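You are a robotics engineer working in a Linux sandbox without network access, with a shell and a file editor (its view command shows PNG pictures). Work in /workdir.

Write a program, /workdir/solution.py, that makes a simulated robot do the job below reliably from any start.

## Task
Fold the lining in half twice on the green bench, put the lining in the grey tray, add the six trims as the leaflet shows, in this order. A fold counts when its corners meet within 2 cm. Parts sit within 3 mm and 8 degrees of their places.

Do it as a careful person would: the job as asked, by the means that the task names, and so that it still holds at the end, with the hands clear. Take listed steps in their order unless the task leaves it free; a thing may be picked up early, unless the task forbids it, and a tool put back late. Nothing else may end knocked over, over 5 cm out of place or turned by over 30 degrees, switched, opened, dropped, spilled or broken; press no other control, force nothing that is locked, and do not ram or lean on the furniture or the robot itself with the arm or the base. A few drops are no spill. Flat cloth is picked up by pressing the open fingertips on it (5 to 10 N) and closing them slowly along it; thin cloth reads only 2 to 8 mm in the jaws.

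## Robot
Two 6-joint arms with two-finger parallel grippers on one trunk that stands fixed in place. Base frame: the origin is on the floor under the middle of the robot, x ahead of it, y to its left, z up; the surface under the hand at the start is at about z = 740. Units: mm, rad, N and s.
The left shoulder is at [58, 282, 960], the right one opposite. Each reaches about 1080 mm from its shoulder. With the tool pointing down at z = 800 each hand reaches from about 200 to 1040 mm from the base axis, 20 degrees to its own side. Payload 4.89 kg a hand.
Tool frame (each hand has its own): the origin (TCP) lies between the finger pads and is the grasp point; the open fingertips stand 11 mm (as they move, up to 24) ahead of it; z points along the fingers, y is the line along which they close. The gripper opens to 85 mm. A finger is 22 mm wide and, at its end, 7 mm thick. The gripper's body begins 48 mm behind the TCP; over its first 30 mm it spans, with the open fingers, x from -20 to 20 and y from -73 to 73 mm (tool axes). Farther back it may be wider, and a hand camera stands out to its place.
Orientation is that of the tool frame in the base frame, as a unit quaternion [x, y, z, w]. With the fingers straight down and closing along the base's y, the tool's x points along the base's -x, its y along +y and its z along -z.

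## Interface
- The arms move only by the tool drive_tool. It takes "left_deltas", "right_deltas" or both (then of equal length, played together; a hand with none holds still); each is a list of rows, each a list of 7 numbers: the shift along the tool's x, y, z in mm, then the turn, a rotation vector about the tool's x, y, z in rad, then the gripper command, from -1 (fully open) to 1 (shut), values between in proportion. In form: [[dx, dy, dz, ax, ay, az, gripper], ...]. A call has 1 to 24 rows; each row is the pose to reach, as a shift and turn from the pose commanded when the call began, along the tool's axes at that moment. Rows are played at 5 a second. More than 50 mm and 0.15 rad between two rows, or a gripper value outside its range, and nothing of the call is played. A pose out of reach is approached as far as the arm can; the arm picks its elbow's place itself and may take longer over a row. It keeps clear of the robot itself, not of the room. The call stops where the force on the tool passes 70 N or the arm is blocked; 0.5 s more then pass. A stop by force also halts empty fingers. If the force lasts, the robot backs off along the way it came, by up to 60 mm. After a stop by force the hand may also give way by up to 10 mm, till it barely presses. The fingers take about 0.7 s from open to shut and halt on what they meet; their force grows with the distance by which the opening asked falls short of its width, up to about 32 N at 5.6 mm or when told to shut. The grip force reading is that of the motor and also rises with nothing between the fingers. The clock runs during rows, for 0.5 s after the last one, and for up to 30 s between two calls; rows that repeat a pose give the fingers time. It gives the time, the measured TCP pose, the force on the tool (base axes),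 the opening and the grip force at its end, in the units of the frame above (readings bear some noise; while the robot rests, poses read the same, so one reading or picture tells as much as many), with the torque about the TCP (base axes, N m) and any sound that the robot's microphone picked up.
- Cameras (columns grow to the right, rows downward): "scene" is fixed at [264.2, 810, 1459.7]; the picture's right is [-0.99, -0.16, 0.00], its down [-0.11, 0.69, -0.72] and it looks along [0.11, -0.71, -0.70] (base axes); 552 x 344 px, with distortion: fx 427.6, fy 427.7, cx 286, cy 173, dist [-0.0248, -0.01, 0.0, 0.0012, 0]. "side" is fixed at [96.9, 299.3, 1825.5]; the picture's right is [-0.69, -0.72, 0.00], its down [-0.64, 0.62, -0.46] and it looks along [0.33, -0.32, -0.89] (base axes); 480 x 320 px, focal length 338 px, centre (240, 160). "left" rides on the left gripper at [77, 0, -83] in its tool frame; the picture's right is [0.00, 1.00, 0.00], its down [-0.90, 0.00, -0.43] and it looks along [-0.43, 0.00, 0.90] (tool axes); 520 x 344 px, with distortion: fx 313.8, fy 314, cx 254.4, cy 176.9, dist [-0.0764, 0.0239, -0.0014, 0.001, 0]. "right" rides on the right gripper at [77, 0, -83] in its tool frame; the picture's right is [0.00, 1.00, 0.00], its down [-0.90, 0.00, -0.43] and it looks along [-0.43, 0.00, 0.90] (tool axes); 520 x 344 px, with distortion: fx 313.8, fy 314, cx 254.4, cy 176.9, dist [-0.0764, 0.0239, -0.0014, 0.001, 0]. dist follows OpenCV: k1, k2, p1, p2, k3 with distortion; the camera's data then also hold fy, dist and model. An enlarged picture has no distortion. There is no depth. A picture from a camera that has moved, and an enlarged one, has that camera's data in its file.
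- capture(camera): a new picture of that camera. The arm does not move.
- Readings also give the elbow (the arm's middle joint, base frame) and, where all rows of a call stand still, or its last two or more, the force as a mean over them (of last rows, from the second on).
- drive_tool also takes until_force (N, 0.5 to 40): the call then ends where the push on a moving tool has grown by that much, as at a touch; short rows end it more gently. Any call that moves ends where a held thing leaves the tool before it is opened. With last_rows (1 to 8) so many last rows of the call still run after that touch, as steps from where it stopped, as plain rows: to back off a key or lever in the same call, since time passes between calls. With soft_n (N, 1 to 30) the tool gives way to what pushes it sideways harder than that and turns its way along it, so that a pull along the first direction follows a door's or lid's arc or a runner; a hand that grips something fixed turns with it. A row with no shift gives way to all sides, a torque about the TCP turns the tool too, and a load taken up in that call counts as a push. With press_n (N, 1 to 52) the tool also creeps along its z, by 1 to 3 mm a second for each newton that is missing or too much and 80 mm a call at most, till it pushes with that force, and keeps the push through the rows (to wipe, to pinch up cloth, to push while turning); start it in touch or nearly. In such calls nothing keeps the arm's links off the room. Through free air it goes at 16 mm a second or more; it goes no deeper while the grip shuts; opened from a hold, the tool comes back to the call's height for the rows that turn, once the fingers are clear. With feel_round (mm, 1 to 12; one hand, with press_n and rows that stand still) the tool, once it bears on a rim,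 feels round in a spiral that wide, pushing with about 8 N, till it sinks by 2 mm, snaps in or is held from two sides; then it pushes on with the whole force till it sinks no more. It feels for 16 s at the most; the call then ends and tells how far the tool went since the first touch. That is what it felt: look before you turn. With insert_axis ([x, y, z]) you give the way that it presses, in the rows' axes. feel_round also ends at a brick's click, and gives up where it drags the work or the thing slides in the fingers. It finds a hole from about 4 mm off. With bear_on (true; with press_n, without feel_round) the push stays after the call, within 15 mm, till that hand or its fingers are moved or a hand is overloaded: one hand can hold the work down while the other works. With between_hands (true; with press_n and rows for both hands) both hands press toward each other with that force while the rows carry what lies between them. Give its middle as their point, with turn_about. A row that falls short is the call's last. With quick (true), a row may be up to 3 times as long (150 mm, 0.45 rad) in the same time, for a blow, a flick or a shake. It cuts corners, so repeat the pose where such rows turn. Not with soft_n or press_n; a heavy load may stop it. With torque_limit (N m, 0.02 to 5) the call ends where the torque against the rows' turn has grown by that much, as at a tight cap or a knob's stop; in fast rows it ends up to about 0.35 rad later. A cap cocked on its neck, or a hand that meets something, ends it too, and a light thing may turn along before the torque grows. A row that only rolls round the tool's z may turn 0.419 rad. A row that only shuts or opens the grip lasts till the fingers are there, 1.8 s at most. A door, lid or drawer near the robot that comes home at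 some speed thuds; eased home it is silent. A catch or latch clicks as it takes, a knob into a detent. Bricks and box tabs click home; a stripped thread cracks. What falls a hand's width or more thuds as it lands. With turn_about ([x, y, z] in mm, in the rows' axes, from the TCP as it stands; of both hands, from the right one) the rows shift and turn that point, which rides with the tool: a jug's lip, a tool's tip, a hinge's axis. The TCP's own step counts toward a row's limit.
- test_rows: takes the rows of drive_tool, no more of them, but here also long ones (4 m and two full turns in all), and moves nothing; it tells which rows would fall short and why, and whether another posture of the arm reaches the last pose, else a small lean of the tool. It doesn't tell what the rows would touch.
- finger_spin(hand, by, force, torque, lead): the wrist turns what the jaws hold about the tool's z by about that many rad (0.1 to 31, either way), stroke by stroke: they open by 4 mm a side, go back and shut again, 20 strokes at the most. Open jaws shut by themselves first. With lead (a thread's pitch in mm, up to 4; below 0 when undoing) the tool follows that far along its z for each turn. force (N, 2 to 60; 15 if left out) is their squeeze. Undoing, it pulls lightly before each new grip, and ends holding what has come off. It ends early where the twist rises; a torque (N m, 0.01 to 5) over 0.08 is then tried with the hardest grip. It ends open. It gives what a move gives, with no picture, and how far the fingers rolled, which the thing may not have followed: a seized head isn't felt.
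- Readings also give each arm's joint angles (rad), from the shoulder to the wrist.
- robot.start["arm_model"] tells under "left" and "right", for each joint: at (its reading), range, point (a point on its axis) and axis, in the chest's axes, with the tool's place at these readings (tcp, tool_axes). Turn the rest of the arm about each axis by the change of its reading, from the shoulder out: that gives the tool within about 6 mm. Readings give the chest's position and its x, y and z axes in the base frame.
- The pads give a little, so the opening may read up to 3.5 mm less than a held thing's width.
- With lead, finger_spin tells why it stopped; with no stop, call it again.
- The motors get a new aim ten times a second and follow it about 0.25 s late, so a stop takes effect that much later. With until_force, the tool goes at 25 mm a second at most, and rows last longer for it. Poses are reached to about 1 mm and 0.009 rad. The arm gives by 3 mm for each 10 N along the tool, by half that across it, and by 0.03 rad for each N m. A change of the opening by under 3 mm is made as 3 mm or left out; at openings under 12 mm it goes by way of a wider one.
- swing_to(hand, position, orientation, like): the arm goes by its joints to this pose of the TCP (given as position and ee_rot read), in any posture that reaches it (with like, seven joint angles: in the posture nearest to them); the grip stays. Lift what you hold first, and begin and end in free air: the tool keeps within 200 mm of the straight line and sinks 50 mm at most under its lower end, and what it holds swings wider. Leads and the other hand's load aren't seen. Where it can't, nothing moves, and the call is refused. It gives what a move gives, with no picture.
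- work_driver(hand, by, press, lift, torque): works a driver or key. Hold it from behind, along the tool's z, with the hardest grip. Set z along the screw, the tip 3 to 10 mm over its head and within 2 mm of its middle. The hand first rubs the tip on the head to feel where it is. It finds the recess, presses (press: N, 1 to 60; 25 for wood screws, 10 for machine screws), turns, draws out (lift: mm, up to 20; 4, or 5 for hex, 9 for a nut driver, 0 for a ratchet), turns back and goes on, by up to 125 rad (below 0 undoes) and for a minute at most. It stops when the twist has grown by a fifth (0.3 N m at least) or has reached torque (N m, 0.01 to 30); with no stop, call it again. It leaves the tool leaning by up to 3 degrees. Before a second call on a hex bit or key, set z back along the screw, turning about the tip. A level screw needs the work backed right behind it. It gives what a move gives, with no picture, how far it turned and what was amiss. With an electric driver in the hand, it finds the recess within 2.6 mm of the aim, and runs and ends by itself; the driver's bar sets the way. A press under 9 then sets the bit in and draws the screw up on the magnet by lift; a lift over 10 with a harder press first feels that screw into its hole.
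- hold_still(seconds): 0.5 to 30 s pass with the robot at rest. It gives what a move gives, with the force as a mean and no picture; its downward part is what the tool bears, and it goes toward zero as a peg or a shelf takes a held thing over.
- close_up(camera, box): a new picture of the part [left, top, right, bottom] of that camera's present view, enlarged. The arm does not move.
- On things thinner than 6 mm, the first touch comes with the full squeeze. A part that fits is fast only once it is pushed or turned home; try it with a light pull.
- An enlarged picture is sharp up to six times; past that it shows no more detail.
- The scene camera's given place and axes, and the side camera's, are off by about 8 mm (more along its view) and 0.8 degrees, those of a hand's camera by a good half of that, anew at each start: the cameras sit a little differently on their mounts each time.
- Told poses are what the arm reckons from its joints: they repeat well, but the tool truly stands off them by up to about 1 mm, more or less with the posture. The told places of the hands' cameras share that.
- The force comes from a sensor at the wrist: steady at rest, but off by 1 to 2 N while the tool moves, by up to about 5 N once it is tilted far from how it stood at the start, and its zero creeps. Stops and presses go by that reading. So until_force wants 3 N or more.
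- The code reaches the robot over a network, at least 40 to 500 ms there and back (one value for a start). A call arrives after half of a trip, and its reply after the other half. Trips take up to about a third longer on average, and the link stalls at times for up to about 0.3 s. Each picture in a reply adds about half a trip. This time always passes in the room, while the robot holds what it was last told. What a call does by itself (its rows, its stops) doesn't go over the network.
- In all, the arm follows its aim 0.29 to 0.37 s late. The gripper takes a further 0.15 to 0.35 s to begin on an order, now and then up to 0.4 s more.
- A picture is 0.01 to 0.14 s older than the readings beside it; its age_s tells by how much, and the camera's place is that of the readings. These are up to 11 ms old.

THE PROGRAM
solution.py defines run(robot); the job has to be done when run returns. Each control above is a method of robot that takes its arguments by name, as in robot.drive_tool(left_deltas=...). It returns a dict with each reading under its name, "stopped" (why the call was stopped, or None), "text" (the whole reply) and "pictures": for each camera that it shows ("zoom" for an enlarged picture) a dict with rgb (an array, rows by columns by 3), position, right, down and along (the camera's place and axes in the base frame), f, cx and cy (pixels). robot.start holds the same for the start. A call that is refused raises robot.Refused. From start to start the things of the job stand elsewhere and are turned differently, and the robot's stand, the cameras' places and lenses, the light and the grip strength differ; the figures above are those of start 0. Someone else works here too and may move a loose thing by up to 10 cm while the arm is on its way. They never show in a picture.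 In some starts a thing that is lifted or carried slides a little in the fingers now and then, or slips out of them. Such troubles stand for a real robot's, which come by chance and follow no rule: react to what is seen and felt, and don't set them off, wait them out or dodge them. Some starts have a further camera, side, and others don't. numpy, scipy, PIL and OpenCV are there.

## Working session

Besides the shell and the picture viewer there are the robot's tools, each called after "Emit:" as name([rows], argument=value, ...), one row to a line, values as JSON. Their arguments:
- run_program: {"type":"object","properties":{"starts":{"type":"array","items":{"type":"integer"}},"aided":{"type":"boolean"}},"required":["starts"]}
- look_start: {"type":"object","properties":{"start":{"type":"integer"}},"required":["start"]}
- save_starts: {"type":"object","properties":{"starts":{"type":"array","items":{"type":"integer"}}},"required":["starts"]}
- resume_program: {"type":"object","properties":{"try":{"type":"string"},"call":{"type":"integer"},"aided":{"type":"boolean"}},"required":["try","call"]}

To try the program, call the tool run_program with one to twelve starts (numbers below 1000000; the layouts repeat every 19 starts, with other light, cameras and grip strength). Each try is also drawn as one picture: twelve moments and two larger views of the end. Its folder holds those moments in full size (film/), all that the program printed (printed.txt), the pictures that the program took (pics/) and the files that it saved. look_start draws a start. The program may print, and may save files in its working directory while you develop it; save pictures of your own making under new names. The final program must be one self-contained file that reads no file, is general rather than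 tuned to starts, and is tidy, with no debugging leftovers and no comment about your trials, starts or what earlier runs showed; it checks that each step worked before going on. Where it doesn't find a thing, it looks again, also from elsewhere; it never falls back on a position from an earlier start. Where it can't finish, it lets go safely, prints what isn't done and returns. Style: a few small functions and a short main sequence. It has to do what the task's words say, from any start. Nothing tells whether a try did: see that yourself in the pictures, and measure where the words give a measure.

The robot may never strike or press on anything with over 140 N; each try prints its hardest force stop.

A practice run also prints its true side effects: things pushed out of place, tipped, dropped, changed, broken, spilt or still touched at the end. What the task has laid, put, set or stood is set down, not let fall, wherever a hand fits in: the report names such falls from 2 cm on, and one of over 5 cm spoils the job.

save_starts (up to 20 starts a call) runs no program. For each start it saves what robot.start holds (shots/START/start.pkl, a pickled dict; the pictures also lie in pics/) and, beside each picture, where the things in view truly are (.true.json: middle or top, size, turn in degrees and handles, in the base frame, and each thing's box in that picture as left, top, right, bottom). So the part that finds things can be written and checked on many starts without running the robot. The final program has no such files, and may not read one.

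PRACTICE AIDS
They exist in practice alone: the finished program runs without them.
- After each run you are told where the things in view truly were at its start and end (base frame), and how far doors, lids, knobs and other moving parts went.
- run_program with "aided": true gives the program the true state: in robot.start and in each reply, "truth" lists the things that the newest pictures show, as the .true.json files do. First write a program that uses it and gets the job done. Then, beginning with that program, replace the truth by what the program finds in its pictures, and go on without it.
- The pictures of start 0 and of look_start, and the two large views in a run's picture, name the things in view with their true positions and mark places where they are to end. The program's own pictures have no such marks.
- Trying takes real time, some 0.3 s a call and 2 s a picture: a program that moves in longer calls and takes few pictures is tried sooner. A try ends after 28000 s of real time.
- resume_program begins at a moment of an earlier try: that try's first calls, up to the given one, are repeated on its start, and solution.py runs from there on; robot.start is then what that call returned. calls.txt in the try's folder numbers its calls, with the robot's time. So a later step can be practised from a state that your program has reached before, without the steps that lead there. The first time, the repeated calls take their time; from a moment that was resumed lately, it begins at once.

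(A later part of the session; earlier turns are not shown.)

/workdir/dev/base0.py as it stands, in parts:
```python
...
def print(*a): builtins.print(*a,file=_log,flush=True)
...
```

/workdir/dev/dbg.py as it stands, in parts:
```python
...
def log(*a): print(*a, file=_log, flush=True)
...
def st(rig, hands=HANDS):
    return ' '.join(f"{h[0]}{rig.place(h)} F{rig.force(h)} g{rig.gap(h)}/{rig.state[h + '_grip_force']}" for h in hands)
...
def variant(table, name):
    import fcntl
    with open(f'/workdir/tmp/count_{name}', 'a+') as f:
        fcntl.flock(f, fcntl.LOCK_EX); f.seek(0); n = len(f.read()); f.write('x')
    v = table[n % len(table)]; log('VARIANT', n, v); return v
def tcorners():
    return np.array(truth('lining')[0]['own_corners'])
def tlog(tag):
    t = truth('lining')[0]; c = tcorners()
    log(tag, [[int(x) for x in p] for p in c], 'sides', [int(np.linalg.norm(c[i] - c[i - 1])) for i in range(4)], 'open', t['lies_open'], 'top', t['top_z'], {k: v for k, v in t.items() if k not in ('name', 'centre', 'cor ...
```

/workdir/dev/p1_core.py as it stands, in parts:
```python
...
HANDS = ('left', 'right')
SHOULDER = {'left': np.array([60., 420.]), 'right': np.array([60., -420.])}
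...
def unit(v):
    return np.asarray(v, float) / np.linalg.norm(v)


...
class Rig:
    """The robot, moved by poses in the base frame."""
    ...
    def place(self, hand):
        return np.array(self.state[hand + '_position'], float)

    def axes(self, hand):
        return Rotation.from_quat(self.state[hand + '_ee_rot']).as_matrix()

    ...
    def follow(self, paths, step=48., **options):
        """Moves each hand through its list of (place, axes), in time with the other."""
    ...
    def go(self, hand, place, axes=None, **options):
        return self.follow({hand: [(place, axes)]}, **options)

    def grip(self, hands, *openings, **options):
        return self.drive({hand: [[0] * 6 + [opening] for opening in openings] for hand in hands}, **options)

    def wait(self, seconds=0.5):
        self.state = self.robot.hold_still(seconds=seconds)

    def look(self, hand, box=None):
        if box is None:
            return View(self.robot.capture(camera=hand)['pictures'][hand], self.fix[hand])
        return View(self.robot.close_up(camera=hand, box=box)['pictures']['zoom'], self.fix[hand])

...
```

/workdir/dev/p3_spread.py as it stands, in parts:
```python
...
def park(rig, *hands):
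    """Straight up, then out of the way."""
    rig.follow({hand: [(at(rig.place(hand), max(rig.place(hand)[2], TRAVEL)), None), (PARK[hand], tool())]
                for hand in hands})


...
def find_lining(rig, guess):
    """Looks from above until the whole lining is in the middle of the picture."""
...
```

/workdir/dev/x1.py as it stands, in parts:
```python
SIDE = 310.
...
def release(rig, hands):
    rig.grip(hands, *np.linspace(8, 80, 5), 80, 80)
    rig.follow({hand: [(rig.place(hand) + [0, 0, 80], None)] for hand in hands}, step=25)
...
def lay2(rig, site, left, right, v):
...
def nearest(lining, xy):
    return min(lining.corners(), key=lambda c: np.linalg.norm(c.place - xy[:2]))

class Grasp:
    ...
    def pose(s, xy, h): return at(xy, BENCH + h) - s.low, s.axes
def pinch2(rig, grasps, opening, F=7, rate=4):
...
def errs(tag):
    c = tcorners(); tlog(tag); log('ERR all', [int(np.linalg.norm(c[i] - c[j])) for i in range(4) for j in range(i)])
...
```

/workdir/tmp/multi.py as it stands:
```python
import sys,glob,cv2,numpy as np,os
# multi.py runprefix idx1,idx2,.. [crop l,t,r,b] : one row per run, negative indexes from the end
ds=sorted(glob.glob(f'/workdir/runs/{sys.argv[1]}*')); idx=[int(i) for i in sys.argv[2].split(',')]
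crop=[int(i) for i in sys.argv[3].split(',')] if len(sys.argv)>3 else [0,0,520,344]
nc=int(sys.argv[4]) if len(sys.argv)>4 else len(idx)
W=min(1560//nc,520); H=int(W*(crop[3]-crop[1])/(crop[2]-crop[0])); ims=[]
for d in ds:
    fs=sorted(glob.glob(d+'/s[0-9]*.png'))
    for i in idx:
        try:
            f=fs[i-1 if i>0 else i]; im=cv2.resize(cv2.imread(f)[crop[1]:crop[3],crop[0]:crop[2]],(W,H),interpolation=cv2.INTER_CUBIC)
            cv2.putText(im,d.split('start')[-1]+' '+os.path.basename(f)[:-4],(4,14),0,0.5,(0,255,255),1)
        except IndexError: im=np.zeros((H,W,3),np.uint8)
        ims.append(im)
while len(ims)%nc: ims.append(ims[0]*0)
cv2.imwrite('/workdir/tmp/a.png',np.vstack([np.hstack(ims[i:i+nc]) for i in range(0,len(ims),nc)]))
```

Emit:
run_program(starts=[0,19,38,57,76,95,114,133,152,171,190,209], aided=true)

```text
start 0: the program crashed; ended at 77 s after 30 calls; force stops 0; side effects: none; picture: runs/017_start0/film.png
truly, at the start (base frame, mm): lining middle [407.0, -355.0, 753.0], its own corners [[380.0, -401.0, 741.0], [317.0, -346.0, 741.0], [361.0, -203.0, 741.0], [522.0, -417.0, 741.0]], 38% lying open; green bench top [620.0, 125.0, 740.0], turned 90.0 degrees; grey tray top [360.0, 170.0, 746.0], turned -90.0 degrees; small webbing roll middle [540.0, 433.0, 761.0], turned -9.0 degrees; small thread cone middle [466.0, 446.0, 788.0], turned -84.0 degrees; zip tape roll middle [418.0, 368.0, 764.0], turned -84.0 degrees; wound bobbin middle [406.0, 421.0, 755.0], turned 35.0 degrees; wound bobbin middle [357.0, 361.0, 755.0], turned -50.0 degrees; strap buckle middle [247.0, 392.0, 755.0], turned 75.0 degrees; tray leaflet middle [690.0, -10.0, 873.0], turned -90.0 degrees; grey tray middle [420.0, 170.0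, 774.0], turned -90.0 degrees; trims board middle [400.0, 401.0, 747.0], turned -84.0 degrees; roll of pouch cloth middle [854.0, -400.0, 782.0], turned -180.0 degrees
truly, at the end (base frame, mm): lining middle [401.0, -163.0, 742.0], its own corners [[235.0, -301.0, 741.0], [281.0, 5.0, 741.0], [556.0, -20.0, 741.0], [528.0, -332.0, 742.0]], 92% lying open; green bench top [620.0, 125.0, 740.0], turned 90.0 degrees; grey tray top [360.0, 170.0, 746.0], turned -90.0 degrees; small webbing roll middle [540.0, 433.0, 761.0], turned -9.0 degrees; small thread cone middle [466.0, 446.0, 788.0], turned -84.0 degrees; zip tape roll middle [418.0, 368.0, 764.0], turned -84.0 degrees; wound bobbin middle [406.0, 421.0, 755.0], turned 35.0 degrees; wound bobbin middle [357.0, 361.0, 755.0], turned -50.0 degrees; strap buckle middle [247.0, 392.0, 755.0], turned 75.0 degrees; grey tray middle [420.0, 170.0, 774.0], turned -90.0 degrees; tray leaflet middle [690.0, -10.0, 873.0], turned -90.0 degrees; trims board middle [400.0, 401.0, 747.0], turned -84.0 degrees
Traceback (most recent call last):
  File "solution.py", line 683, in run
    to_fold1(rig, site, mid=v['f1'], skew=v['skew'])
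    ~~~~~~~~^^^^^^^^^^^^^^^^^^^^^^^^^^^^^^^^^^^^^^^^
  File "solution.py", line 667, in to_fold1
    if not pinch2(rig, G, 42): release(rig, HANDS); raise Failed('pinch')
                                                    ^^^^^^^^^^^^^^^^^^^^^
<run_path>.Failed: pinch

start 19: the program ran to its end; ended at 195 s after 75 calls; force stops 0; side effects: none; picture: runs/017_start19/film.png
truly, at the start (base frame, mm): lining middle [407.0, -355.0, 753.0], its own corners [[380.0, -401.0, 741.0], [317.0, -346.0, 741.0], [362.0, -203.0, 741.0], [522.0, -416.0, 741.0]], 38% lying open; green bench top [620.0, 125.0, 740.0], turned 90.0 degrees; grey tray top [360.0, 170.0, 746.0], turned -90.0 degrees; small webbing roll middle [540.0, 433.0, 761.0], turned -9.0 degrees; small thread cone middle [465.0, 446.0, 788.0], turned -84.0 degrees; zip tape roll middle [418.0, 368.0, 764.0], turned -84.0 degrees; wound bobbin middle [406.0, 421.0, 755.0], turned 35.0 degrees; wound bobbin middle [357.0, 361.0, 755.0], turned -50.0 degrees; strap buckle middle [247.0, 392.0, 755.0], turned 75.0 degrees; tray leaflet middle [690.0, -10.0, 873.0], turned -90.0 degrees; trims board middle [399.0, 401.0, 747.0], turned -84.0 degrees; grey tray middle [420.0, 170.0, 774.0], turned -90.0 degrees; roll of pouch cloth middle [854.0, -400.0, 782.0], turned -180.0 degrees
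truly, at the end (base frame, mm): lining middle [365.0, 207.0, 755.0], its own corners [[279.0, 144.0, 747.0], [280.0, 167.0, 747.0], [301.0, 133.0, 747.0], [303.0, 131.0, 748.0]], 23% lying open; green bench top [620.0, 125.0, 740.0], turned 90.0 degrees; grey tray top [360.0, 170.0, 746.0], turned -90.0 degrees; small webbing roll middle [540.0, 433.0, 761.0], turned -9.0 degrees; small thread cone middle [465.0, 446.0, 788.0], turned -84.0 degrees; zip tape roll middle [418.0, 368.0, 764.0], turned -84.0 degrees; wound bobbin middle [406.0, 421.0, 755.0], turned 35.0 degrees; wound bobbin middle [357.0, 361.0, 755.0], turned -50.0 degrees; strap buckle middle [247.0, 392.0, 755.0], turned 75.0 degrees; trims board middle [399.0, 401.0, 747.0], turned -84.0 degrees; grey tray middle [420.0, 170.0, 774.0], turned -90.0 degrees; tray leaflet middle [690.0, -10.0, 873.0], turned -90.0 degrees

start 38: the program ran to its end; ended at 172 s after 75 calls; force stops 0; side effects: none; picture: runs/017_start38/film.png
truly, at the start (base frame, mm): lining middle [407.0, -355.0, 753.0], its own corners [[380.0, -401.0, 741.0], [317.0, -346.0, 741.0], [361.0, -203.0, 741.0], [522.0, -417.0, 741.0]], 38% lying open; green bench top [620.0, 125.0, 740.0], turned 90.0 degrees; grey tray top [360.0, 170.0, 746.0], turned -90.0 degrees; small webbing roll middle [540.0, 433.0, 761.0], turned -9.0 degrees; small thread cone middle [466.0, 446.0, 788.0], turned -84.0 degrees; zip tape roll middle [418.0, 368.0, 764.0], turned -84.0 degrees; wound bobbin middle [406.0, 421.0, 755.0], turned 35.0 degrees; wound bobbin middle [357.0, 361.0, 755.0], turned -50.0 degrees; strap buckle middle [247.0, 392.0, 755.0], turned 75.0 degrees; grey tray middle [420.0, 170.0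, 774.0], turned -90.0 degrees; tray leaflet middle [690.0, -10.0, 873.0], turned -90.0 degrees; trims board middle [400.0, 401.0, 747.0], turned -84.0 degrees
truly, at the end (base frame, mm): lining middle [357.0, 191.0, 751.0], its own corners [[262.0, 144.0, 747.0], [280.0, 116.0, 747.0], [306.0, 103.0, 747.0], [315.0, 99.0, 755.0]], 27% lying open; green bench top [620.0, 125.0, 740.0], turned 90.0 degrees; grey tray top [360.0, 170.0, 746.0], turned -90.0 degrees; small webbing roll middle [540.0, 433.0, 761.0], turned -9.0 degrees; small thread cone middle [466.0, 446.0, 788.0], turned -84.0 degrees; zip tape roll middle [418.0, 368.0, 764.0], turned -84.0 degrees; wound bobbin middle [406.0, 421.0, 755.0], turned 35.0 degrees; wound bobbin middle [357.0, 361.0, 755.0], turned -50.0 degrees; strap buckle middle [247.0, 392.0, 755.0], turned 75.0 degrees; trims board middle [400.0, 401.0, 747.0], turned -84.0 degrees; grey tray middle [420.0, 170.0, 774.0], turned -90.0 degrees; tray leaflet middle [690.0, -10.0, 873.0], turned -90.0 degrees

start 57: the program ran to its end; ended at 173 s after 75 calls; force stops 0; side effects: none; picture: runs/017_start57/film.png
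truly, at the start (base frame, mm): lining middle [407.0, -355.0, 753.0], its own corners [[380.0, -401.0, 741.0], [317.0, -346.0, 741.0], [361.0, -203.0, 741.0], [522.0, -417.0, 741.0]], 38% lying open; green bench top [620.0, 125.0, 740.0], turned 90.0 degrees; grey tray top [360.0, 170.0, 746.0], turned -90.0 degrees; small webbing roll middle [540.0, 433.0, 761.0], turned -9.0 degrees; small thread cone middle [466.0, 446.0, 788.0], turned -84.0 degrees; zip tape roll middle [418.0, 368.0, 764.0], turned -84.0 degrees; wound bobbin middle [406.0, 421.0, 755.0], turned 35.0 degrees; wound bobbin middle [357.0, 361.0, 755.0], turned -50.0 degrees; strap buckle middle [247.0, 392.0, 755.0], turned 75.0 degrees; grey tray middle [420.0, 170.0, 774.0], turned -90.0 degrees; tray leaflet middle [690.0, -10.0, 873.0], turned -90.0 degrees; trims board middle [400.0, 401.0, 747.0], turned -84.0 degrees; roll of pouch cloth middle [854.0, -400.0, 782.0], turned -180.0 degrees
truly, at the end (base frame, mm): lining middle [352.0, 189.0, 752.0], its own corners [[272.0, 125.0, 748.0], [310.0, 118.0, 749.0], [276.0, 122.0, 747.0], [274.0, 120.0, 748.0]], 24% lying open; green bench top [620.0, 125.0, 740.0], turned 90.0 degrees; grey tray top [360.0, 170.0, 746.0], turned -90.0 degrees; small webbing roll middle [540.0, 433.0, 761.0], turned -9.0 degrees; small thread cone middle [466.0, 446.0, 788.0], turned -84.0 degrees; zip tape roll middle [418.0, 368.0, 764.0], turned -84.0 degrees; wound bobbin middle [406.0, 421.0, 755.0], turned 35.0 degrees; wound bobbin middle [357.0, 361.0, 755.0], turned -50.0 degrees; strap buckle middle [247.0, 392.0, 755.0], turned 75.0 degrees; trims board middle [400.0, 401.0, 747.0], turned -84.0 degrees; grey tray middle [420.0, 170.0,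 774.0], turned -90.0 degrees; tray leaflet middle [690.0, -10.0, 873.0], turned -90.0 degrees

start 76: the program crashed; ended at 85 s after 30 calls; force stops 0; side effects: none; picture: runs/017_start76/film.png
truly, at the start (base frame, mm): lining middle [407.0, -355.0, 753.0], its own corners [[380.0, -401.0, 741.0], [317.0, -346.0, 741.0], [361.0, -203.0, 741.0], [522.0, -417.0, 741.0]], 38% lying open; green bench top [620.0, 125.0, 740.0], turned 90.0 degrees; grey tray top [360.0, 170.0, 746.0], turned -90.0 degrees; small webbing roll middle [540.0, 433.0, 761.0], turned -9.0 degrees; small thread cone middle [466.0, 446.0, 788.0], turned -84.0 degrees; zip tape roll middle [418.0, 368.0, 764.0], turned -84.0 degrees; wound bobbin middle [406.0, 421.0, 755.0], turned 35.0 degrees; wound bobbin middle [357.0, 361.0, 755.0], turned -50.0 degrees; strap buckle middle [247.0, 392.0, 755.0], turned 75.0 degrees; tray leaflet middle [690.0, -10.0, 873.0], turned -90.0 degrees; grey tray middle [420.0, 170.0, 774.0], turned -90.0 degrees; trims board middle [400.0, 401.0, 747.0], turned -84.0 degrees; roll of pouch cloth middle [854.0, -400.0, 782.0], turned -180.0 degrees
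truly, at the end (base frame, mm): lining middle [392.0, -167.0, 742.0], its own corners [[239.0, -316.0, 741.0], [254.0, -12.0, 741.0], [540.0, -13.0, 741.0], [528.0, -327.0, 743.0]], 92% lying open; green bench top [620.0, 125.0, 740.0], turned 90.0 degrees; grey tray top [360.0, 170.0, 746.0], turned -90.0 degrees; small webbing roll middle [540.0, 433.0, 761.0], turned -9.0 degrees; small thread cone middle [466.0, 446.0, 788.0], turned -84.0 degrees; zip tape roll middle [418.0, 368.0, 764.0], turned -84.0 degrees; wound bobbin middle [406.0, 421.0, 755.0], turned 35.0 degrees; wound bobbin middle [357.0, 361.0, 755.0], turned -50.0 degrees; strap buckle middle [247.0, 392.0, 755.0], turned 75.0 degrees; grey tray middle [420.0, 170.0, 774.0], turned -90.0 degrees; tray leaflet middle [690.0, -10.0, 873.0], turned -90.0 degrees; trims board middle [400.0, 401.0, 747.0], turned -84.0 degrees
Traceback (most recent call last):
  File "solution.py", line 683, in run
    to_fold1(rig, site, mid=v['f1'], skew=v['skew'])
    ~~~~~~~~^^^^^^^^^^^^^^^^^^^^^^^^^^^^^^^^^^^^^^^^
  File "solution.py", line 667, in to_fold1
    if not pinch2(rig, G, 42): release(rig, HANDS); raise Failed('pinch')
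                                                    ^^^^^^^^^^^^^^^^^^^^^
<run_path>.Failed: pinch

start 95: the program ran to its end; ended at 199 s after 75 calls; force stops 0; side effects: none; picture: runs/017_start95/film.png
truly, at the start (base frame, mm): lining middle [407.0, -355.0, 753.0], its own corners [[380.0, -401.0, 741.0], [317.0, -346.0, 741.0], [361.0, -203.0, 741.0], [522.0, -417.0, 741.0]], 38% lying open; green bench top [620.0, 125.0, 740.0], turned 90.0 degrees; grey tray top [360.0, 170.0, 746.0], turned -90.0 degrees; small webbing roll middle [540.0, 433.0, 761.0], turned -9.0 degrees; small thread cone middle [466.0, 446.0, 788.0], turned -84.0 degrees; zip tape roll middle [418.0, 368.0, 764.0], turned -84.0 degrees; wound bobbin middle [406.0, 421.0, 755.0], turned 35.0 degrees; wound bobbin middle [357.0, 361.0, 755.0], turned -50.0 degrees; strap buckle middle [247.0, 392.0, 755.0], turned 75.0 degrees; tray leaflet middle [690.0, -10.0, 873.0], turned -90.0 degrees; grey tray middle [420.0, 170.0, 774.0], turned -90.0 degrees; trims board middle [400.0, 401.0, 747.0], turned -84.0 degrees
truly, at the end (base frame, mm): lining middle [366.0, 174.0, 749.0], its own corners [[265.0, 146.0, 747.0], [292.0, 102.0, 747.0], [285.0, 105.0, 747.0], [287.0, 102.0, 751.0]], 27% lying open; green bench top [620.0, 125.0, 740.0], turned 90.0 degrees; grey tray top [360.0, 170.0, 746.0], turned -90.0 degrees; small webbing roll middle [540.0, 433.0, 761.0], turned -9.0 degrees; small thread cone middle [466.0, 446.0, 788.0], turned -84.0 degrees; zip tape roll middle [418.0, 368.0, 764.0], turned -84.0 degrees; wound bobbin middle [406.0, 421.0, 755.0], turned 35.0 degrees; wound bobbin middle [357.0, 361.0, 755.0], turned -50.0 degrees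; strap buckle middle [247.0, 392.0, 755.0], turned 75.0 degrees; trims board middle [400.0, 401.0, 747.0], turned -84.0 degrees; grey tray middle [420.0, 170.0, 774.0], turned -90.0 degrees; tray leaflet middle [690.0, -10.0, 873.0], turned -90.0 degrees

start 114: the program ran to its end; ended at 191 s after 75 calls; force stops 0; side effects: none; picture: runs/017_start114/film.png
truly, at the start (base frame, mm): lining middle [407.0, -355.0, 753.0], its own corners [[380.0, -401.0, 741.0], [317.0, -346.0, 741.0], [361.0, -203.0, 741.0], [522.0, -417.0, 741.0]], 38% lying open; green bench top [620.0, 125.0, 740.0], turned 90.0 degrees; grey tray top [360.0, 170.0, 746.0], turned -90.0 degrees; small webbing roll middle [540.0, 433.0, 761.0], turned -9.0 degrees; small thread cone middle [466.0, 446.0, 788.0], turned -84.0 degrees; zip tape roll middle [418.0, 368.0, 764.0], turned -84.0 degrees; wound bobbin middle [406.0, 421.0, 755.0], turned 35.0 degrees; wound bobbin middle [357.0, 361.0, 755.0], turned -50.0 degrees; strap buckle middle [247.0, 392.0, 755.0], turned 75.0 degrees; tray leaflet middle [690.0, -10.0, 873.0], turned -90.0 degrees; grey tray middle [420.0, 170.0, 774.0], turned -90.0 degrees; trims board middle [400.0, 401.0, 747.0], turned -84.0 degrees; roll of pouch cloth middle [854.0, -400.0, 782.0], turned -180.0 degrees
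truly, at the end (base frame, mm): lining middle [367.0, 187.0, 751.0], its own corners [[294.0, 133.0, 749.0], [287.0, 114.0, 747.0], [291.0, 104.0, 747.0], [321.0, 102.0, 753.0]], 25% lying open; green bench top [620.0, 125.0, 740.0], turned 90.0 degrees; grey tray top [360.0, 170.0, 746.0], turned -90.0 degrees; small webbing roll middle [540.0, 433.0, 761.0], turned -9.0 degrees; small thread cone middle [466.0, 446.0, 788.0], turned -84.0 degrees; zip tape roll middle [418.0, 368.0, 764.0], turned -84.0 degrees; wound bobbin middle [406.0, 421.0, 755.0], turned 35.0 degrees; wound bobbin middle [357.0, 361.0, 755.0], turned -50.0 degrees; strap buckle middle [247.0, 392.0, 755.0], turned 75.0 degrees; trims board middle [400.0, 401.0, 747.0], turned -84.0 degrees; grey tray middle [420.0, 170.0, 774.0], turned -90.0 degrees; tray leaflet middle [690.0, -10.0, 873.0], turned -90.0 degrees

start 133: the program ran to its end; ended at 193 s after 75 calls; force stops 0; side effects: none; picture: runs/017_start133/film.png
truly, at the start (base frame, mm): lining middle [407.0, -355.0, 753.0], its own corners [[380.0, -401.0, 741.0], [317.0, -346.0, 741.0], [361.0, -203.0, 741.0], [522.0, -417.0, 741.0]], 38% lying open; green bench top [620.0, 125.0, 740.0], turned 90.0 degrees; grey tray top [360.0, 170.0, 746.0], turned -90.0 degrees; small webbing roll middle [540.0, 433.0, 761.0], turned -9.0 degrees; small thread cone middle [466.0, 446.0, 788.0], turned -84.0 degrees; zip tape roll middle [418.0, 368.0, 764.0], turned -84.0 degrees; wound bobbin middle [406.0, 421.0, 755.0], turned 35.0 degrees; wound bobbin middle [357.0, 361.0, 755.0], turned -50.0 degrees; strap buckle middle [247.0, 392.0, 755.0], turned 75.0 degrees; tray leaflet middle [690.0,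 -10.0, 873.0], turned -90.0 degrees; grey tray middle [420.0, 170.0, 774.0], turned -90.0 degrees; trims board middle [400.0, 401.0, 747.0], turned -84.0 degrees
truly, at the end (base frame, mm): lining middle [365.0, 187.0, 752.0], its own corners [[295.0, 121.0, 748.0], [288.0, 107.0, 747.0], [318.0, 90.0, 747.0], [297.0, 122.0, 748.0]], 27% lying open; green bench top [620.0, 125.0, 740.0], turned 90.0 degrees; grey tray top [360.0, 170.0, 746.0], turned -90.0 degrees; small webbing roll middle [540.0, 433.0, 761.0], turned -9.0 degrees; small thread cone middle [466.0, 446.0, 788.0], turned -84.0 degrees; zip tape roll middle [418.0, 368.0, 764.0], turned -84.0 degrees; wound bobbin middle [406.0, 421.0, 755.0], turned 35.0 degrees; wound bobbin middle [357.0, 361.0, 755.0], turned -50.0 degrees; strap buckle middle [247.0, 392.0, 755.0], turned 75.0 degrees; trims board middle [400.0, 401.0, 747.0], turned -84.0 degrees; grey tray middle [420.0, 170.0, 774.0], turned -90.0 degrees; tray leaflet middle [690.0, -10.0, 873.0], turned -90.0 degrees

start 152: the program ran to its end; ended at 187 s after 75 calls; force stops 0; side effects: none; picture: runs/017_start152/film.png
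truly, at the start (base frame, mm): lining middle [407.0, -355.0, 753.0], its own corners [[380.0, -401.0, 741.0], [317.0, -346.0, 741.0], [361.0, -203.0, 741.0], [522.0, -417.0, 741.0]], 38% lying open; green bench top [620.0, 125.0, 740.0], turned 90.0 degrees; grey tray top [360.0, 170.0, 746.0], turned -90.0 degrees; small webbing roll middle [540.0, 433.0, 761.0], turned -9.0 degrees; small thread cone middle [466.0, 446.0, 788.0], turned -84.0 degrees; zip tape roll middle [418.0, 368.0, 764.0], turned -84.0 degrees; wound bobbin middle [406.0, 421.0, 755.0], turned 35.0 degrees; wound bobbin middle [357.0, 361.0, 755.0], turned -50.0 degrees; strap buckle middle [247.0, 392.0, 755.0], turned 75.0 degrees; tray leaflet middle [690.0, -10.0, 873.0], turned -90.0 degrees; trims board middle [400.0, 401.0, 747.0], turned -84.0 degrees; grey tray middle [420.0, 170.0, 774.0], turned -90.0 degrees
truly, at the end (base frame, mm): lining middle [359.0, 186.0, 751.0], its own corners [[304.0, 106.0, 750.0], [279.0, 127.0, 747.0], [282.0, 112.0, 747.0], [297.0, 105.0, 750.0]], 25% lying open; green bench top [620.0, 125.0, 740.0], turned 90.0 degrees; grey tray top [360.0, 170.0, 746.0], turned -90.0 degrees; small webbing roll middle [540.0, 433.0, 761.0], turned -9.0 degrees; small thread cone middle [466.0, 446.0, 788.0], turned -84.0 degrees; zip tape roll middle [418.0, 368.0, 764.0], turned -84.0 degrees; wound bobbin middle [406.0, 421.0, 755.0], turned 35.0 degrees; wound bobbin middle [357.0, 361.0, 755.0], turned -50.0 degrees; strap buckle middle [247.0, 392.0, 755.0], turned 75.0 degrees; trims board middle [400.0, 401.0, 747.0], turned -84.0 degrees; grey tray middle [420.0, 170.0, 774.0], turned -90.0 degrees; tray leaflet middle [690.0, -10.0, 873.0], turned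 -90.0 degrees

start 171: the program ran to its end; ended at 173 s after 75 calls; force stops 0; side effects: none; picture: runs/017_start171/film.png
truly, at the start (base frame, mm): lining middle [407.0, -355.0, 753.0], its own corners [[380.0, -401.0, 741.0], [317.0, -346.0, 741.0], [361.0, -203.0, 741.0], [522.0, -417.0, 741.0]], 38% lying open; green bench top [620.0, 125.0, 740.0], turned 90.0 degrees; grey tray top [360.0, 170.0, 746.0], turned -90.0 degrees; small webbing roll middle [540.0, 433.0, 761.0], turned -9.0 degrees; small thread cone middle [466.0, 446.0, 788.0], turned -84.0 degrees; zip tape roll middle [418.0, 368.0, 764.0], turned -84.0 degrees; wound bobbin middle [406.0, 421.0, 755.0], turned 35.0 degrees; wound bobbin middle [357.0, 361.0, 755.0], turned -50.0 degrees; strap buckle middle [247.0, 392.0, 755.0], turned 75.0 degrees; tray leaflet middle [690.0, -10.0, 873.0], turned -90.0 degrees; trims board middle [400.0, 401.0, 747.0], turned -84.0 degrees; grey tray middle [420.0, 170.0, 774.0], turned -90.0 degrees
truly, at the end (base frame, mm): lining middle [360.0, 187.0, 753.0], its own corners [[289.0, 135.0, 749.0], [278.0, 115.0, 747.0], [262.0, 137.0, 747.0], [295.0, 118.0, 750.0]], 26% lying open; green bench top [620.0, 125.0, 740.0], turned 90.0 degrees; grey tray top [360.0, 170.0, 746.0], turned -90.0 degrees; small webbing roll middle [540.0, 433.0, 761.0], turned -9.0 degrees; small thread cone middle [466.0, 446.0, 788.0], turned -84.0 degrees; zip tape roll middle [418.0, 368.0, 764.0], turned -84.0 degrees; wound bobbin middle [406.0, 421.0, 755.0], turned 35.0 degrees; wound bobbin middle [357.0, 361.0, 755.0], turned -50.0 degrees; strap buckle middle [247.0, 392.0, 755.0], turned 75.0 degrees; trims board middle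 [400.0, 401.0, 747.0], turned -84.0 degrees; grey tray middle [420.0, 170.0, 774.0], turned -90.0 degrees; tray leaflet middle [690.0, -10.0, 873.0], turned -90.0 degrees

start 190: the program ran to its end; ended at 187 s after 75 calls; force stops 0; side effects: none; picture: runs/017_start190/film.png
truly, at the start (base frame, mm): lining middle [407.0, -355.0, 753.0], its own corners [[380.0, -401.0, 741.0], [317.0, -346.0, 741.0], [362.0, -203.0, 741.0], [522.0, -416.0, 741.0]], 38% lying open; green bench top [620.0, 125.0, 740.0], turned 90.0 degrees; grey tray top [360.0, 170.0, 746.0], turned -90.0 degrees; small webbing roll middle [540.0, 433.0, 761.0], turned -9.0 degrees; small thread cone middle [465.0, 446.0, 788.0], turned -84.0 degrees; zip tape roll middle [418.0, 368.0, 764.0], turned -84.0 degrees; wound bobbin middle [406.0, 421.0, 755.0], turned 35.0 degrees; wound bobbin middle [357.0, 361.0, 755.0], turned -50.0 degrees; strap buckle middle [247.0, 392.0, 755.0], turned 75.0 degrees; roll of pouch cloth middle [854.0, -400.0, 782.0], turned -180.0 degrees; grey tray middle [420.0, 170.0, 774.0], turned -90.0 degrees; tray leaflet middle [690.0, -10.0, 873.0], turned -90.0 degrees; trims board middle [399.0, 401.0, 747.0], turned -84.0 degrees; roll of pouch cloth middle [969.0, -410.0, 790.0], turned -180.0 degrees
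truly, at the end (base frame, mm): lining middle [352.0, 172.0, 750.0], its own corners [[271.0, 116.0, 747.0], [283.0, 91.0, 747.0], [280.0, 95.0, 747.0], [289.0, 87.0, 752.0]], 25% lying open; green bench top [620.0, 125.0, 740.0], turned 90.0 degrees; grey tray top [360.0, 171.0, 746.0], turned -90.0 degrees; small webbing roll middle [540.0, 433.0, 761.0], turned -9.0 degrees; small thread cone middle [465.0, 446.0, 788.0], turned -84.0 degrees; zip tape roll middle [418.0, 368.0, 764.0], turned -84.0 degrees; wound bobbin middle [406.0, 421.0, 755.0], turned 35.0 degrees; wound bobbin middle [357.0, 361.0, 755.0], turned -50.0 degrees; strap buckle middle [247.0, 392.0, 755.0], turned 75.0 degrees; trims board middle [399.0, 401.0, 747.0], turned -84.0 degrees; grey tray middle [420.0, 170.0, 774.0], turned -90.0 degrees; tray leaflet middle [690.0, -10.0, 873.0], turned -90.0 degrees

start 209: the program crashed; ended at 96 s after 30 calls; force stops 0; side effects: none; picture: runs/017_start209/film.png
truly, at the start (base frame, mm): lining middle [407.0, -355.0, 753.0], its own corners [[380.0, -401.0, 741.0], [317.0, -346.0, 741.0], [361.0, -203.0, 741.0], [522.0, -417.0, 741.0]], 38% lying open; green bench top [620.0, 125.0, 740.0], turned 90.0 degrees; grey tray top [360.0, 170.0, 746.0], turned -90.0 degrees; small webbing roll middle [540.0, 433.0, 761.0], turned -9.0 degrees; small thread cone middle [466.0, 446.0, 788.0], turned -84.0 degrees; zip tape roll middle [418.0, 368.0, 764.0], turned -84.0 degrees; wound bobbin middle [406.0, 421.0, 755.0], turned 35.0 degrees; wound bobbin middle [357.0, 361.0, 755.0], turned -50.0 degrees; strap buckle middle [247.0, 392.0, 755.0], turned 75.0 degrees; tray leaflet middle [690.0, -10.0, 873.0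], turned -90.0 degrees; grey tray middle [420.0, 170.0, 774.0], turned -90.0 degrees; trims board middle [400.0, 401.0, 747.0], turned -84.0 degrees; roll of pouch cloth middle [854.0, -400.0, 782.0], turned -180.0 degrees
truly, at the end (base frame, mm): lining middle [400.0, -166.0, 742.0], its own corners [[247.0, -321.0, 741.0], [255.0, -14.0, 741.0], [536.0, -6.0, 741.0], [553.0, -317.0, 742.0]], 93% lying open; green bench top [620.0, 125.0, 740.0], turned 90.0 degrees; grey tray top [360.0, 170.0, 746.0], turned -90.0 degrees; small webbing roll middle [540.0, 433.0, 761.0], turned -9.0 degrees; small thread cone middle [466.0, 446.0, 788.0], turned -84.0 degrees; zip tape roll middle [418.0, 368.0, 764.0], turned -84.0 degrees; wound bobbin middle [406.0, 421.0, 755.0], turned 35.0 degrees; wound bobbin middle [357.0, 361.0, 755.0], turned -50.0 degrees; strap buckle middle [247.0, 392.0, 755.0], turned 75.0 degrees; grey tray middle [420.0, 170.0, 774.0], turned -90.0 degrees; tray leaflet middle [690.0, -10.0, 873.0], turned -90.0 degrees; trims board middle [400.0, 401.0, 747.0], turned -84.0 degrees
Traceback (most recent call last):
  File "solution.py", line 683, in run
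    to_fold1(rig, site, mid=v['f1'], skew=v['skew'])
    ~~~~~~~~^^^^^^^^^^^^^^^^^^^^^^^^^^^^^^^^^^^^^^^^
  File "solution.py", line 667, in to_fold1
    if not pinch2(rig, G, 42): release(rig, HANDS); raise Failed('pinch')
                                                    ^^^^^^^^^^^^^^^^^^^^^
<run_path>.Failed: pinch
```

```bash
cd /workdir; tmp/lg 017 'REL' 150 | grep -v -E 'DOWN|UP|DRAGGED' | sed -E "s/'//g"; python3 tmp/multi.py 017 4,5 0,0,2000,2000 6 2>/dev/null; python3 - <<'E'
import cv2,glob
print(cv2.imread(glob.glob('/workdir/runs/017_start19/s004*.png')[0]).shape)
E
```

```text
== 017_start0
VARIANT 3 {e: 25, mid: 85, F: 7, rate: 4, sp: 44, f1: 148, skew: 0}
== 017_start114
VARIANT 10 {e: 25, mid: 55, F: 7, rate: 4, sp: 58, f1: 151, skew: 0}
REL F1 bottom-top [ 8. 17.] [-6. 14.]
REL HANG [[0, -12, 19], [-21, 22, 15], [-1, 5, -17], [22, -14, -17]] spread 65
REL FOLD2 [[8, 1, 1], [-25, 27, -1], [-8, -7, -1], [24, -21, 0]] spread 70
REL TRAY [[-4, 19, 0], [-11, 0, -2], [-7, -9, -2], [22, -11, 4]] spread 41
== 017_start133
VARIANT 8 {e: 25, mid: 66, F: 7, rate: 11, sp: 72, f1: 151, skew: 0}
REL F1 bottom-top [8. 7.] [4. 5.]
REL HANG [[1, -16, 5], [-13, 7, 5], [11, 24, -12], [0, -14, 2]] spread 45
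REL FOLD2 [[-3, 5, 0], [-11, 12, 0], [17, -22, 0], [-2, 4, 0]] spread 45
REL TRAY [[-4, 11, 0], [-11, -3, 0], [18, -20, 0], [-2, 12, 0]] spread 38
== 017_start152
VARIANT 5 {e: 33, mid: 66, F: 7, rate: 4, sp: 72, f1: 148, skew: -2}
REL F1 bottom-top [ 4. 17.] [-20. 14.]
REL HANG [[12, -26, -5], [-15, 19, 17], [-15, 13, -4], [17, -7, -8]] spread 58
REL FOLD2 [[18, -13, 0], [-17, 29, -1], [-10, -3, -1], [9, -13, 2]] spread 54
REL TRAY [[13, -6, 1], [-11, 14, -1], [-8, 0, -1], [6, -7, 1]] spread 32
== 017_start171
VARIANT 4 {e: 25, mid: 44, F: 7, rate: 4, sp: 58, f1: 148, skew: 2}
REL F1 bottom-top [-16. -8.] [ 5. -8.]
REL HANG [[3, -9, 9], [-5, 6, -1], [-14, 8, 0], [15, -6, -8]] spread 34
REL FOLD2 [[8, 1, 1], [-8, 8, -1], [-17, 2, -1], [17, -11, 0]] spread 37
REL TRAY [[8, 8, 0], [-3, -11, -1], [-19, 10, -1], [14, -8, 1]] spread 38
== 017_start19
VARIANT 7 {e: 25, mid: 66, F: 11, rate: 4, sp: 58, f1: 151, skew: -4}
REL F1 bottom-top [12. 19.] [-4. 13.]
REL HANG [[-18, -5, 23], [-6, 9, 6], [8, 8, -15], [17, -13, -14]] spread 52
REL FOLD2 [[-12, 4, 0], [-7, 23, 0], [7, -12, 0], [13, -16, 1]] spread 45
REL TRAY [[-11, 0, 0], [-10, 23, 0], [10, -10, 0], [12, -12, 0]] spread 42
== 017_start190
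VARIANT 0 {e: 15, mid: 66, F: 7, rate: 4, sp: 44, f1: 151, skew: 0}
REL F1 bottom-top [-24. -9.] [ 10. -11.]
REL HANG [[-10, -14, 18], [3, 20, 3], [0, 15, -6], [7, -22, -15]] spread 46
REL FOLD2 [[-5, 8, 0], [-2, 9, -1], [-1, 0, -1], [9, -17, 2]] spread 30
REL TRAY [[-9, 18, -1], [2, -6, -1], [0, -2, -1], [8, -10, 3]] spread 34
== 017_start209
VARIANT 2 {e: 15, mid: 85, F: 7, rate: 4, sp: 72, f1: 151, skew: -2}
== 017_start38
VARIANT 1 {e: 25, mid: 66, F: 7, rate: 4, sp: 58, f1: 151, skew: 2}
REL F1 bottom-top [-16. -9.] [ 7. -9.]
 !call 44 drive_tool [(press_n, 7)] stopped=stopped in row 4 (right hand): the held thing left the tool; the commanded []
REL HANG [[-31, -22, 12], [-12, 18, -2], [13, 36, -5], [30, -32, -5]] spread 75
REL FOLD2 [[-33, 20, -1], [-15, 13, -1], [21, -13, -1], [28, -20, 4]] spread 74
REL TRAY [[-28, 28, -2], [-10, 0, -2], [15, -12, -2], [24, -16, 6]] spread 69
== 017_start57
VARIANT 11 {e: 25, mid: 75, F: 7, rate: 4, sp: 44, f1: 151, skew: 0}
REL F1 bottom-top [ 6. 13.] [-5. 12.]
REL HANG [[-17, -38, 1], [6, 43, 18], [13, 39, 0], [-2, -44, -19]] spread 94
REL FOLD2 [[-29, -40, 0], [82, 84, -1], [-32, 6, 0], [-21, -50, 1]] spread 170
REL TRAY [[-11, 3, 0], [27, -3, 1], [-7, 0, -1], [-9, -1, 0]] spread 38
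== 017_start76
VARIANT 9 {e: 25, mid: 44, F: 7, rate: 11, sp: 44, f1: 148, skew: 0}
== 017_start95
VARIANT 6 {e: 25, mid: 66, F: 4, rate: 4, sp: 44, f1: 151, skew: 4}
REL F1 bottom-top [-14. -8.] [ 8. -8.]
REL HANG [[-12, -12, 13], [7, 7, -3], [3, 9, -3], [1, -4, -7]] spread 32
REL FOLD2 [[-9, 8, 0], [6, 3, 0], [-1, -2, 0], [3, -9, 0]] spread 22
REL TRAY [[-17, 32, -1], [9, -11, -1], [2, -8, -1], [4, -11, 3]] spread 51
(347, 520, 3)
```

```bash
cd /workdir; python3 tmp/multi.py 017 3,4,5 0,0,520,344 6; grep -h pinch2 runs/017_start{0,76,209}/log.txt | sed -E 's/pinch2.*->/pinch ->/' | cut -c1-200
```

```text
[24-28 s2 t70 r100] pinch -> False l[396.7 -26.6 765.7] F[0.2 0.4 4.1] g2.4/9.3 r[ 395.3 -308.   765.2] F[-0.9  0.9  2.6] g0.0/0.1
[24-28 s2 t75 r101] pinch -> False l[396.5 -26.4 765.1] F[-2.1  1.3 10.7] g2.0/22.7 r[ 394.1 -308.8  764.9] F[-0.5 -0.5  2.2] g0.0/18.9
[24-28 s2 t85 r122] pinch -> False l[398.9 -27.9 765. ] F[1.5 0.5 5. ] g1.9/36.0 r[ 396.  -310.1  764.8] F[-2.9  0.4 26.6] g0.0/29.1
```

View /workdir/tmp/a.png

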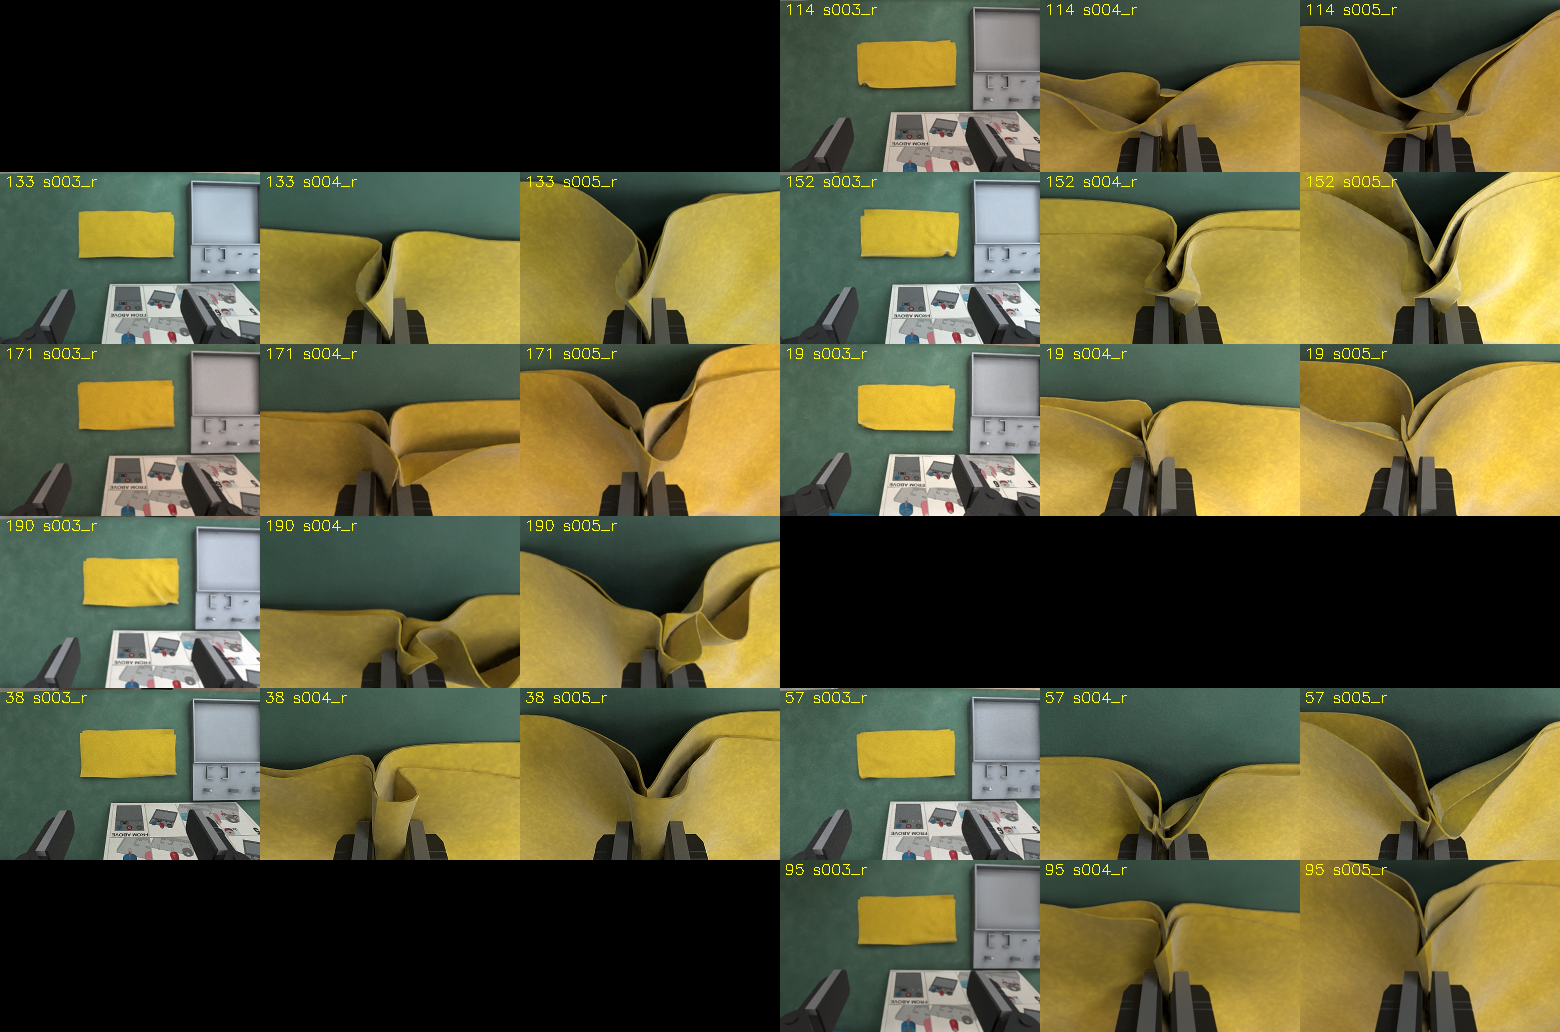

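```bash
cd /workdir
cat >> dev/x1.py <<'E'
def rel(tag):
    c = tcorners(); log('REL', tag, [[int(x) for x in p] for p in c - c.mean(0)], 'at', c.mean(0).astype(int), 'spread', int(max(np.linalg.norm(a - b) for a in c for b in c)))
def reachable(hand, place, axes):
    tip = place + axes[:, 2] * 25
    for t in np.arange(0, 45, 1.):
        a = Rotation.from_euler('y', t, degrees=True).as_matrix() @ axes
        p = tip - a[:, 2] * 25
        if np.linalg.norm((p - a[:, 2] * 242)[:2] - SHOULDER[hand]) > np.interp(p[2], [850, 1090], [290, 180]): break
    return p, a
def edge_grasp(held, inward, opening, lean=(0, 0), yaw0=0.):
    g = Grasp(held - inward * opening / 2, inward, lean, yaw0, shift=1); g.held = held
    return g
def sfold(rig, G, line, d, D, find, k=22, drag=40, apex=75, h1=10):
    """line[h]: where that hand's track crosses the bottom edge's final place"""
    L = SIDE - D
    P = lambda h, u, z: reachable(h, *G[h].pose(line[h] + d * u, z))
    rig.follow({h: [g.pose(g.held, 25), g.pose(g.held - d * 80, 170), P(h, drag, L + 25)] for h, g in G.items()}, step=20)
    rig.wait(1.5)
    rig.follow({h: [P(h, drag - 10, L), P(h, -130, 150), P(h, -215, 75)] for h in G}, step=15)
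    for h in G: rig.look(h)
    tlog('HALF'); log('HALF', st(rig))
    line = find(line)
    rig.follow({h: [P(h, -130, apex + 10), P(h, -k - 35, apex * .65), P(h, -k, h1)] for h in G}, step=12)
    release(rig, list(G))
E
cat > dev/e13.py <<'E'

TABLE = [dict(D=D, ins=i, k=k, apex=a, sp=sp, hi=hi) for D, i, k, a, sp, hi in
  [(36, 8, 22, 75, 36, 70), (36, 15, 22, 100, 44, 70), (44, 8, 22, 75, 52, 70), (44, 15, 22, 100, 36, 100), (52, 8, 22, 55, 44, 100), (52, 15, 22, 75, 52, 100), (60, 12, 22, 55, 44, 55), (40, 12, 22, 75, 44, 130)]]
def run(robot):
    v = variant(TABLE, 'e13')
    rig = Rig(robot); park(rig, *HANDS)
    site = np.array([415., -164.])
    L = find_lining(rig, np.array([420., -340.]))
    c = tcorners(); a, b = nearest(L, c[2]), nearest(L, c[3]); a.place, b.place = c[2][:2], c[3][:2]
    lay2(rig, site, a, b, dict(D=36, opening=42))
    find_lining(rig, site); tlog('LAID')
    c = tcorners()[:, :2]
    across = unit(c[2] - c[3]); d = np.array([across[1], -across[0]])
    G = {'left': edge_grasp(c[2] - d * 36 - across * 13, -d, 42, yaw0=-60), 'right': edge_grasp(c[3] - d * 36 + across * 13, -d, 42, yaw0=60)}
    rig.follow({h: [g.pose(g.xy, 300)] for h, g in G.items()})
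    if not pinch2(rig, G, 42): release(rig, HANDS); return
    def find(line):
        c = tcorners()[:, :2]; m = (c[0] + c[1]) / 2; a = unit(c[1] - c[0]); w = np.linalg.norm(line['left'] - line['right']) / 2
        return {'left': m + a * w, 'right': m - a * w}
    sfold(rig, G, {h: g.held + d * 25 for h, g in G.items()}, d, 36, find, k=v['k'], apex=v['apex'])
    L = find_lining(rig, site + [50, 0]); errs('FOLD1')
    c = tcorners()[:, :2]; log('REL F1 top-bottom', c[2] - c[1], c[3] - c[0])
    l, r = (c[1] + c[2]) / 2, (c[0] + c[3]) / 2
    d = unit(r - l); way = np.array([-d[1], d[0]])
    o = np.array([c[0], c[3]]); corner = r + way * (min((o - r) @ way)) + d * (min((o - r) @ d))
    W = 156; D = v['D']; op = D + 6 + abs((c[3] - c[0]) @ d)
    G = {'left': edge_grasp(corner - d * D - way * v['ins'], -d, op, way * 18), 'right': edge_grasp(corner - d * D - way * (W - 10), -d, op, -way * 12)}
    rig.follow({h: [g.pose(g.xy, 300)] for h, g in G.items()})
    if not pinch2(rig, G, op): release(rig, G); return
    def find(line):
        c = tcorners()[:, :2]; off = (c[1] + c[2]) / 2 - way * v['ins'] - line['left']
        log('off', off)
        return {h: p + off for h, p in line.items()}
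    sfold(rig, G, {h: g.held - d * 50 - way * 60 for h, g in G.items()}, d, D, find, k=v['k'] + D - 36, apex=v['apex'])
    L = find_lining(rig, site); rel('FOLD2')
    across = -d
    spine = L.outline[np.abs((L.outline - L.centre) @ way) < 15]; spine = spine[(spine - L.centre) @ across > 0].mean(0)
    opening = v['sp'] + 8
    g = edge_grasp(spine - across * v['sp'], -across, opening)
    if not pinch2(rig, {'right': g}, opening, 7): release(rig, ['right']); return
    p = rig.place('right')[:2]; hi = v['hi']
    rig.follow({'right': [g.pose(p + [-5, 15], 30), g.pose([365, 25], hi), g.pose([360, 120 + hi / 2], hi), g.pose([360, 215], 55), g.pose([360, 240], 18)]}, step=12)
    rig.look('right'); rel('DRAGGED')
    rig.grip(['right'], 10, 25, 40, 55, 65, 65, 65); rig.go('right', rig.place('right') + [0, 0, 100], step=20)
    L = find_lining(rig, np.array([360., 170.])); rel('TRAY')
E
dev/mk x1 e13
```

```text
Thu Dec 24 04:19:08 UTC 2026
```

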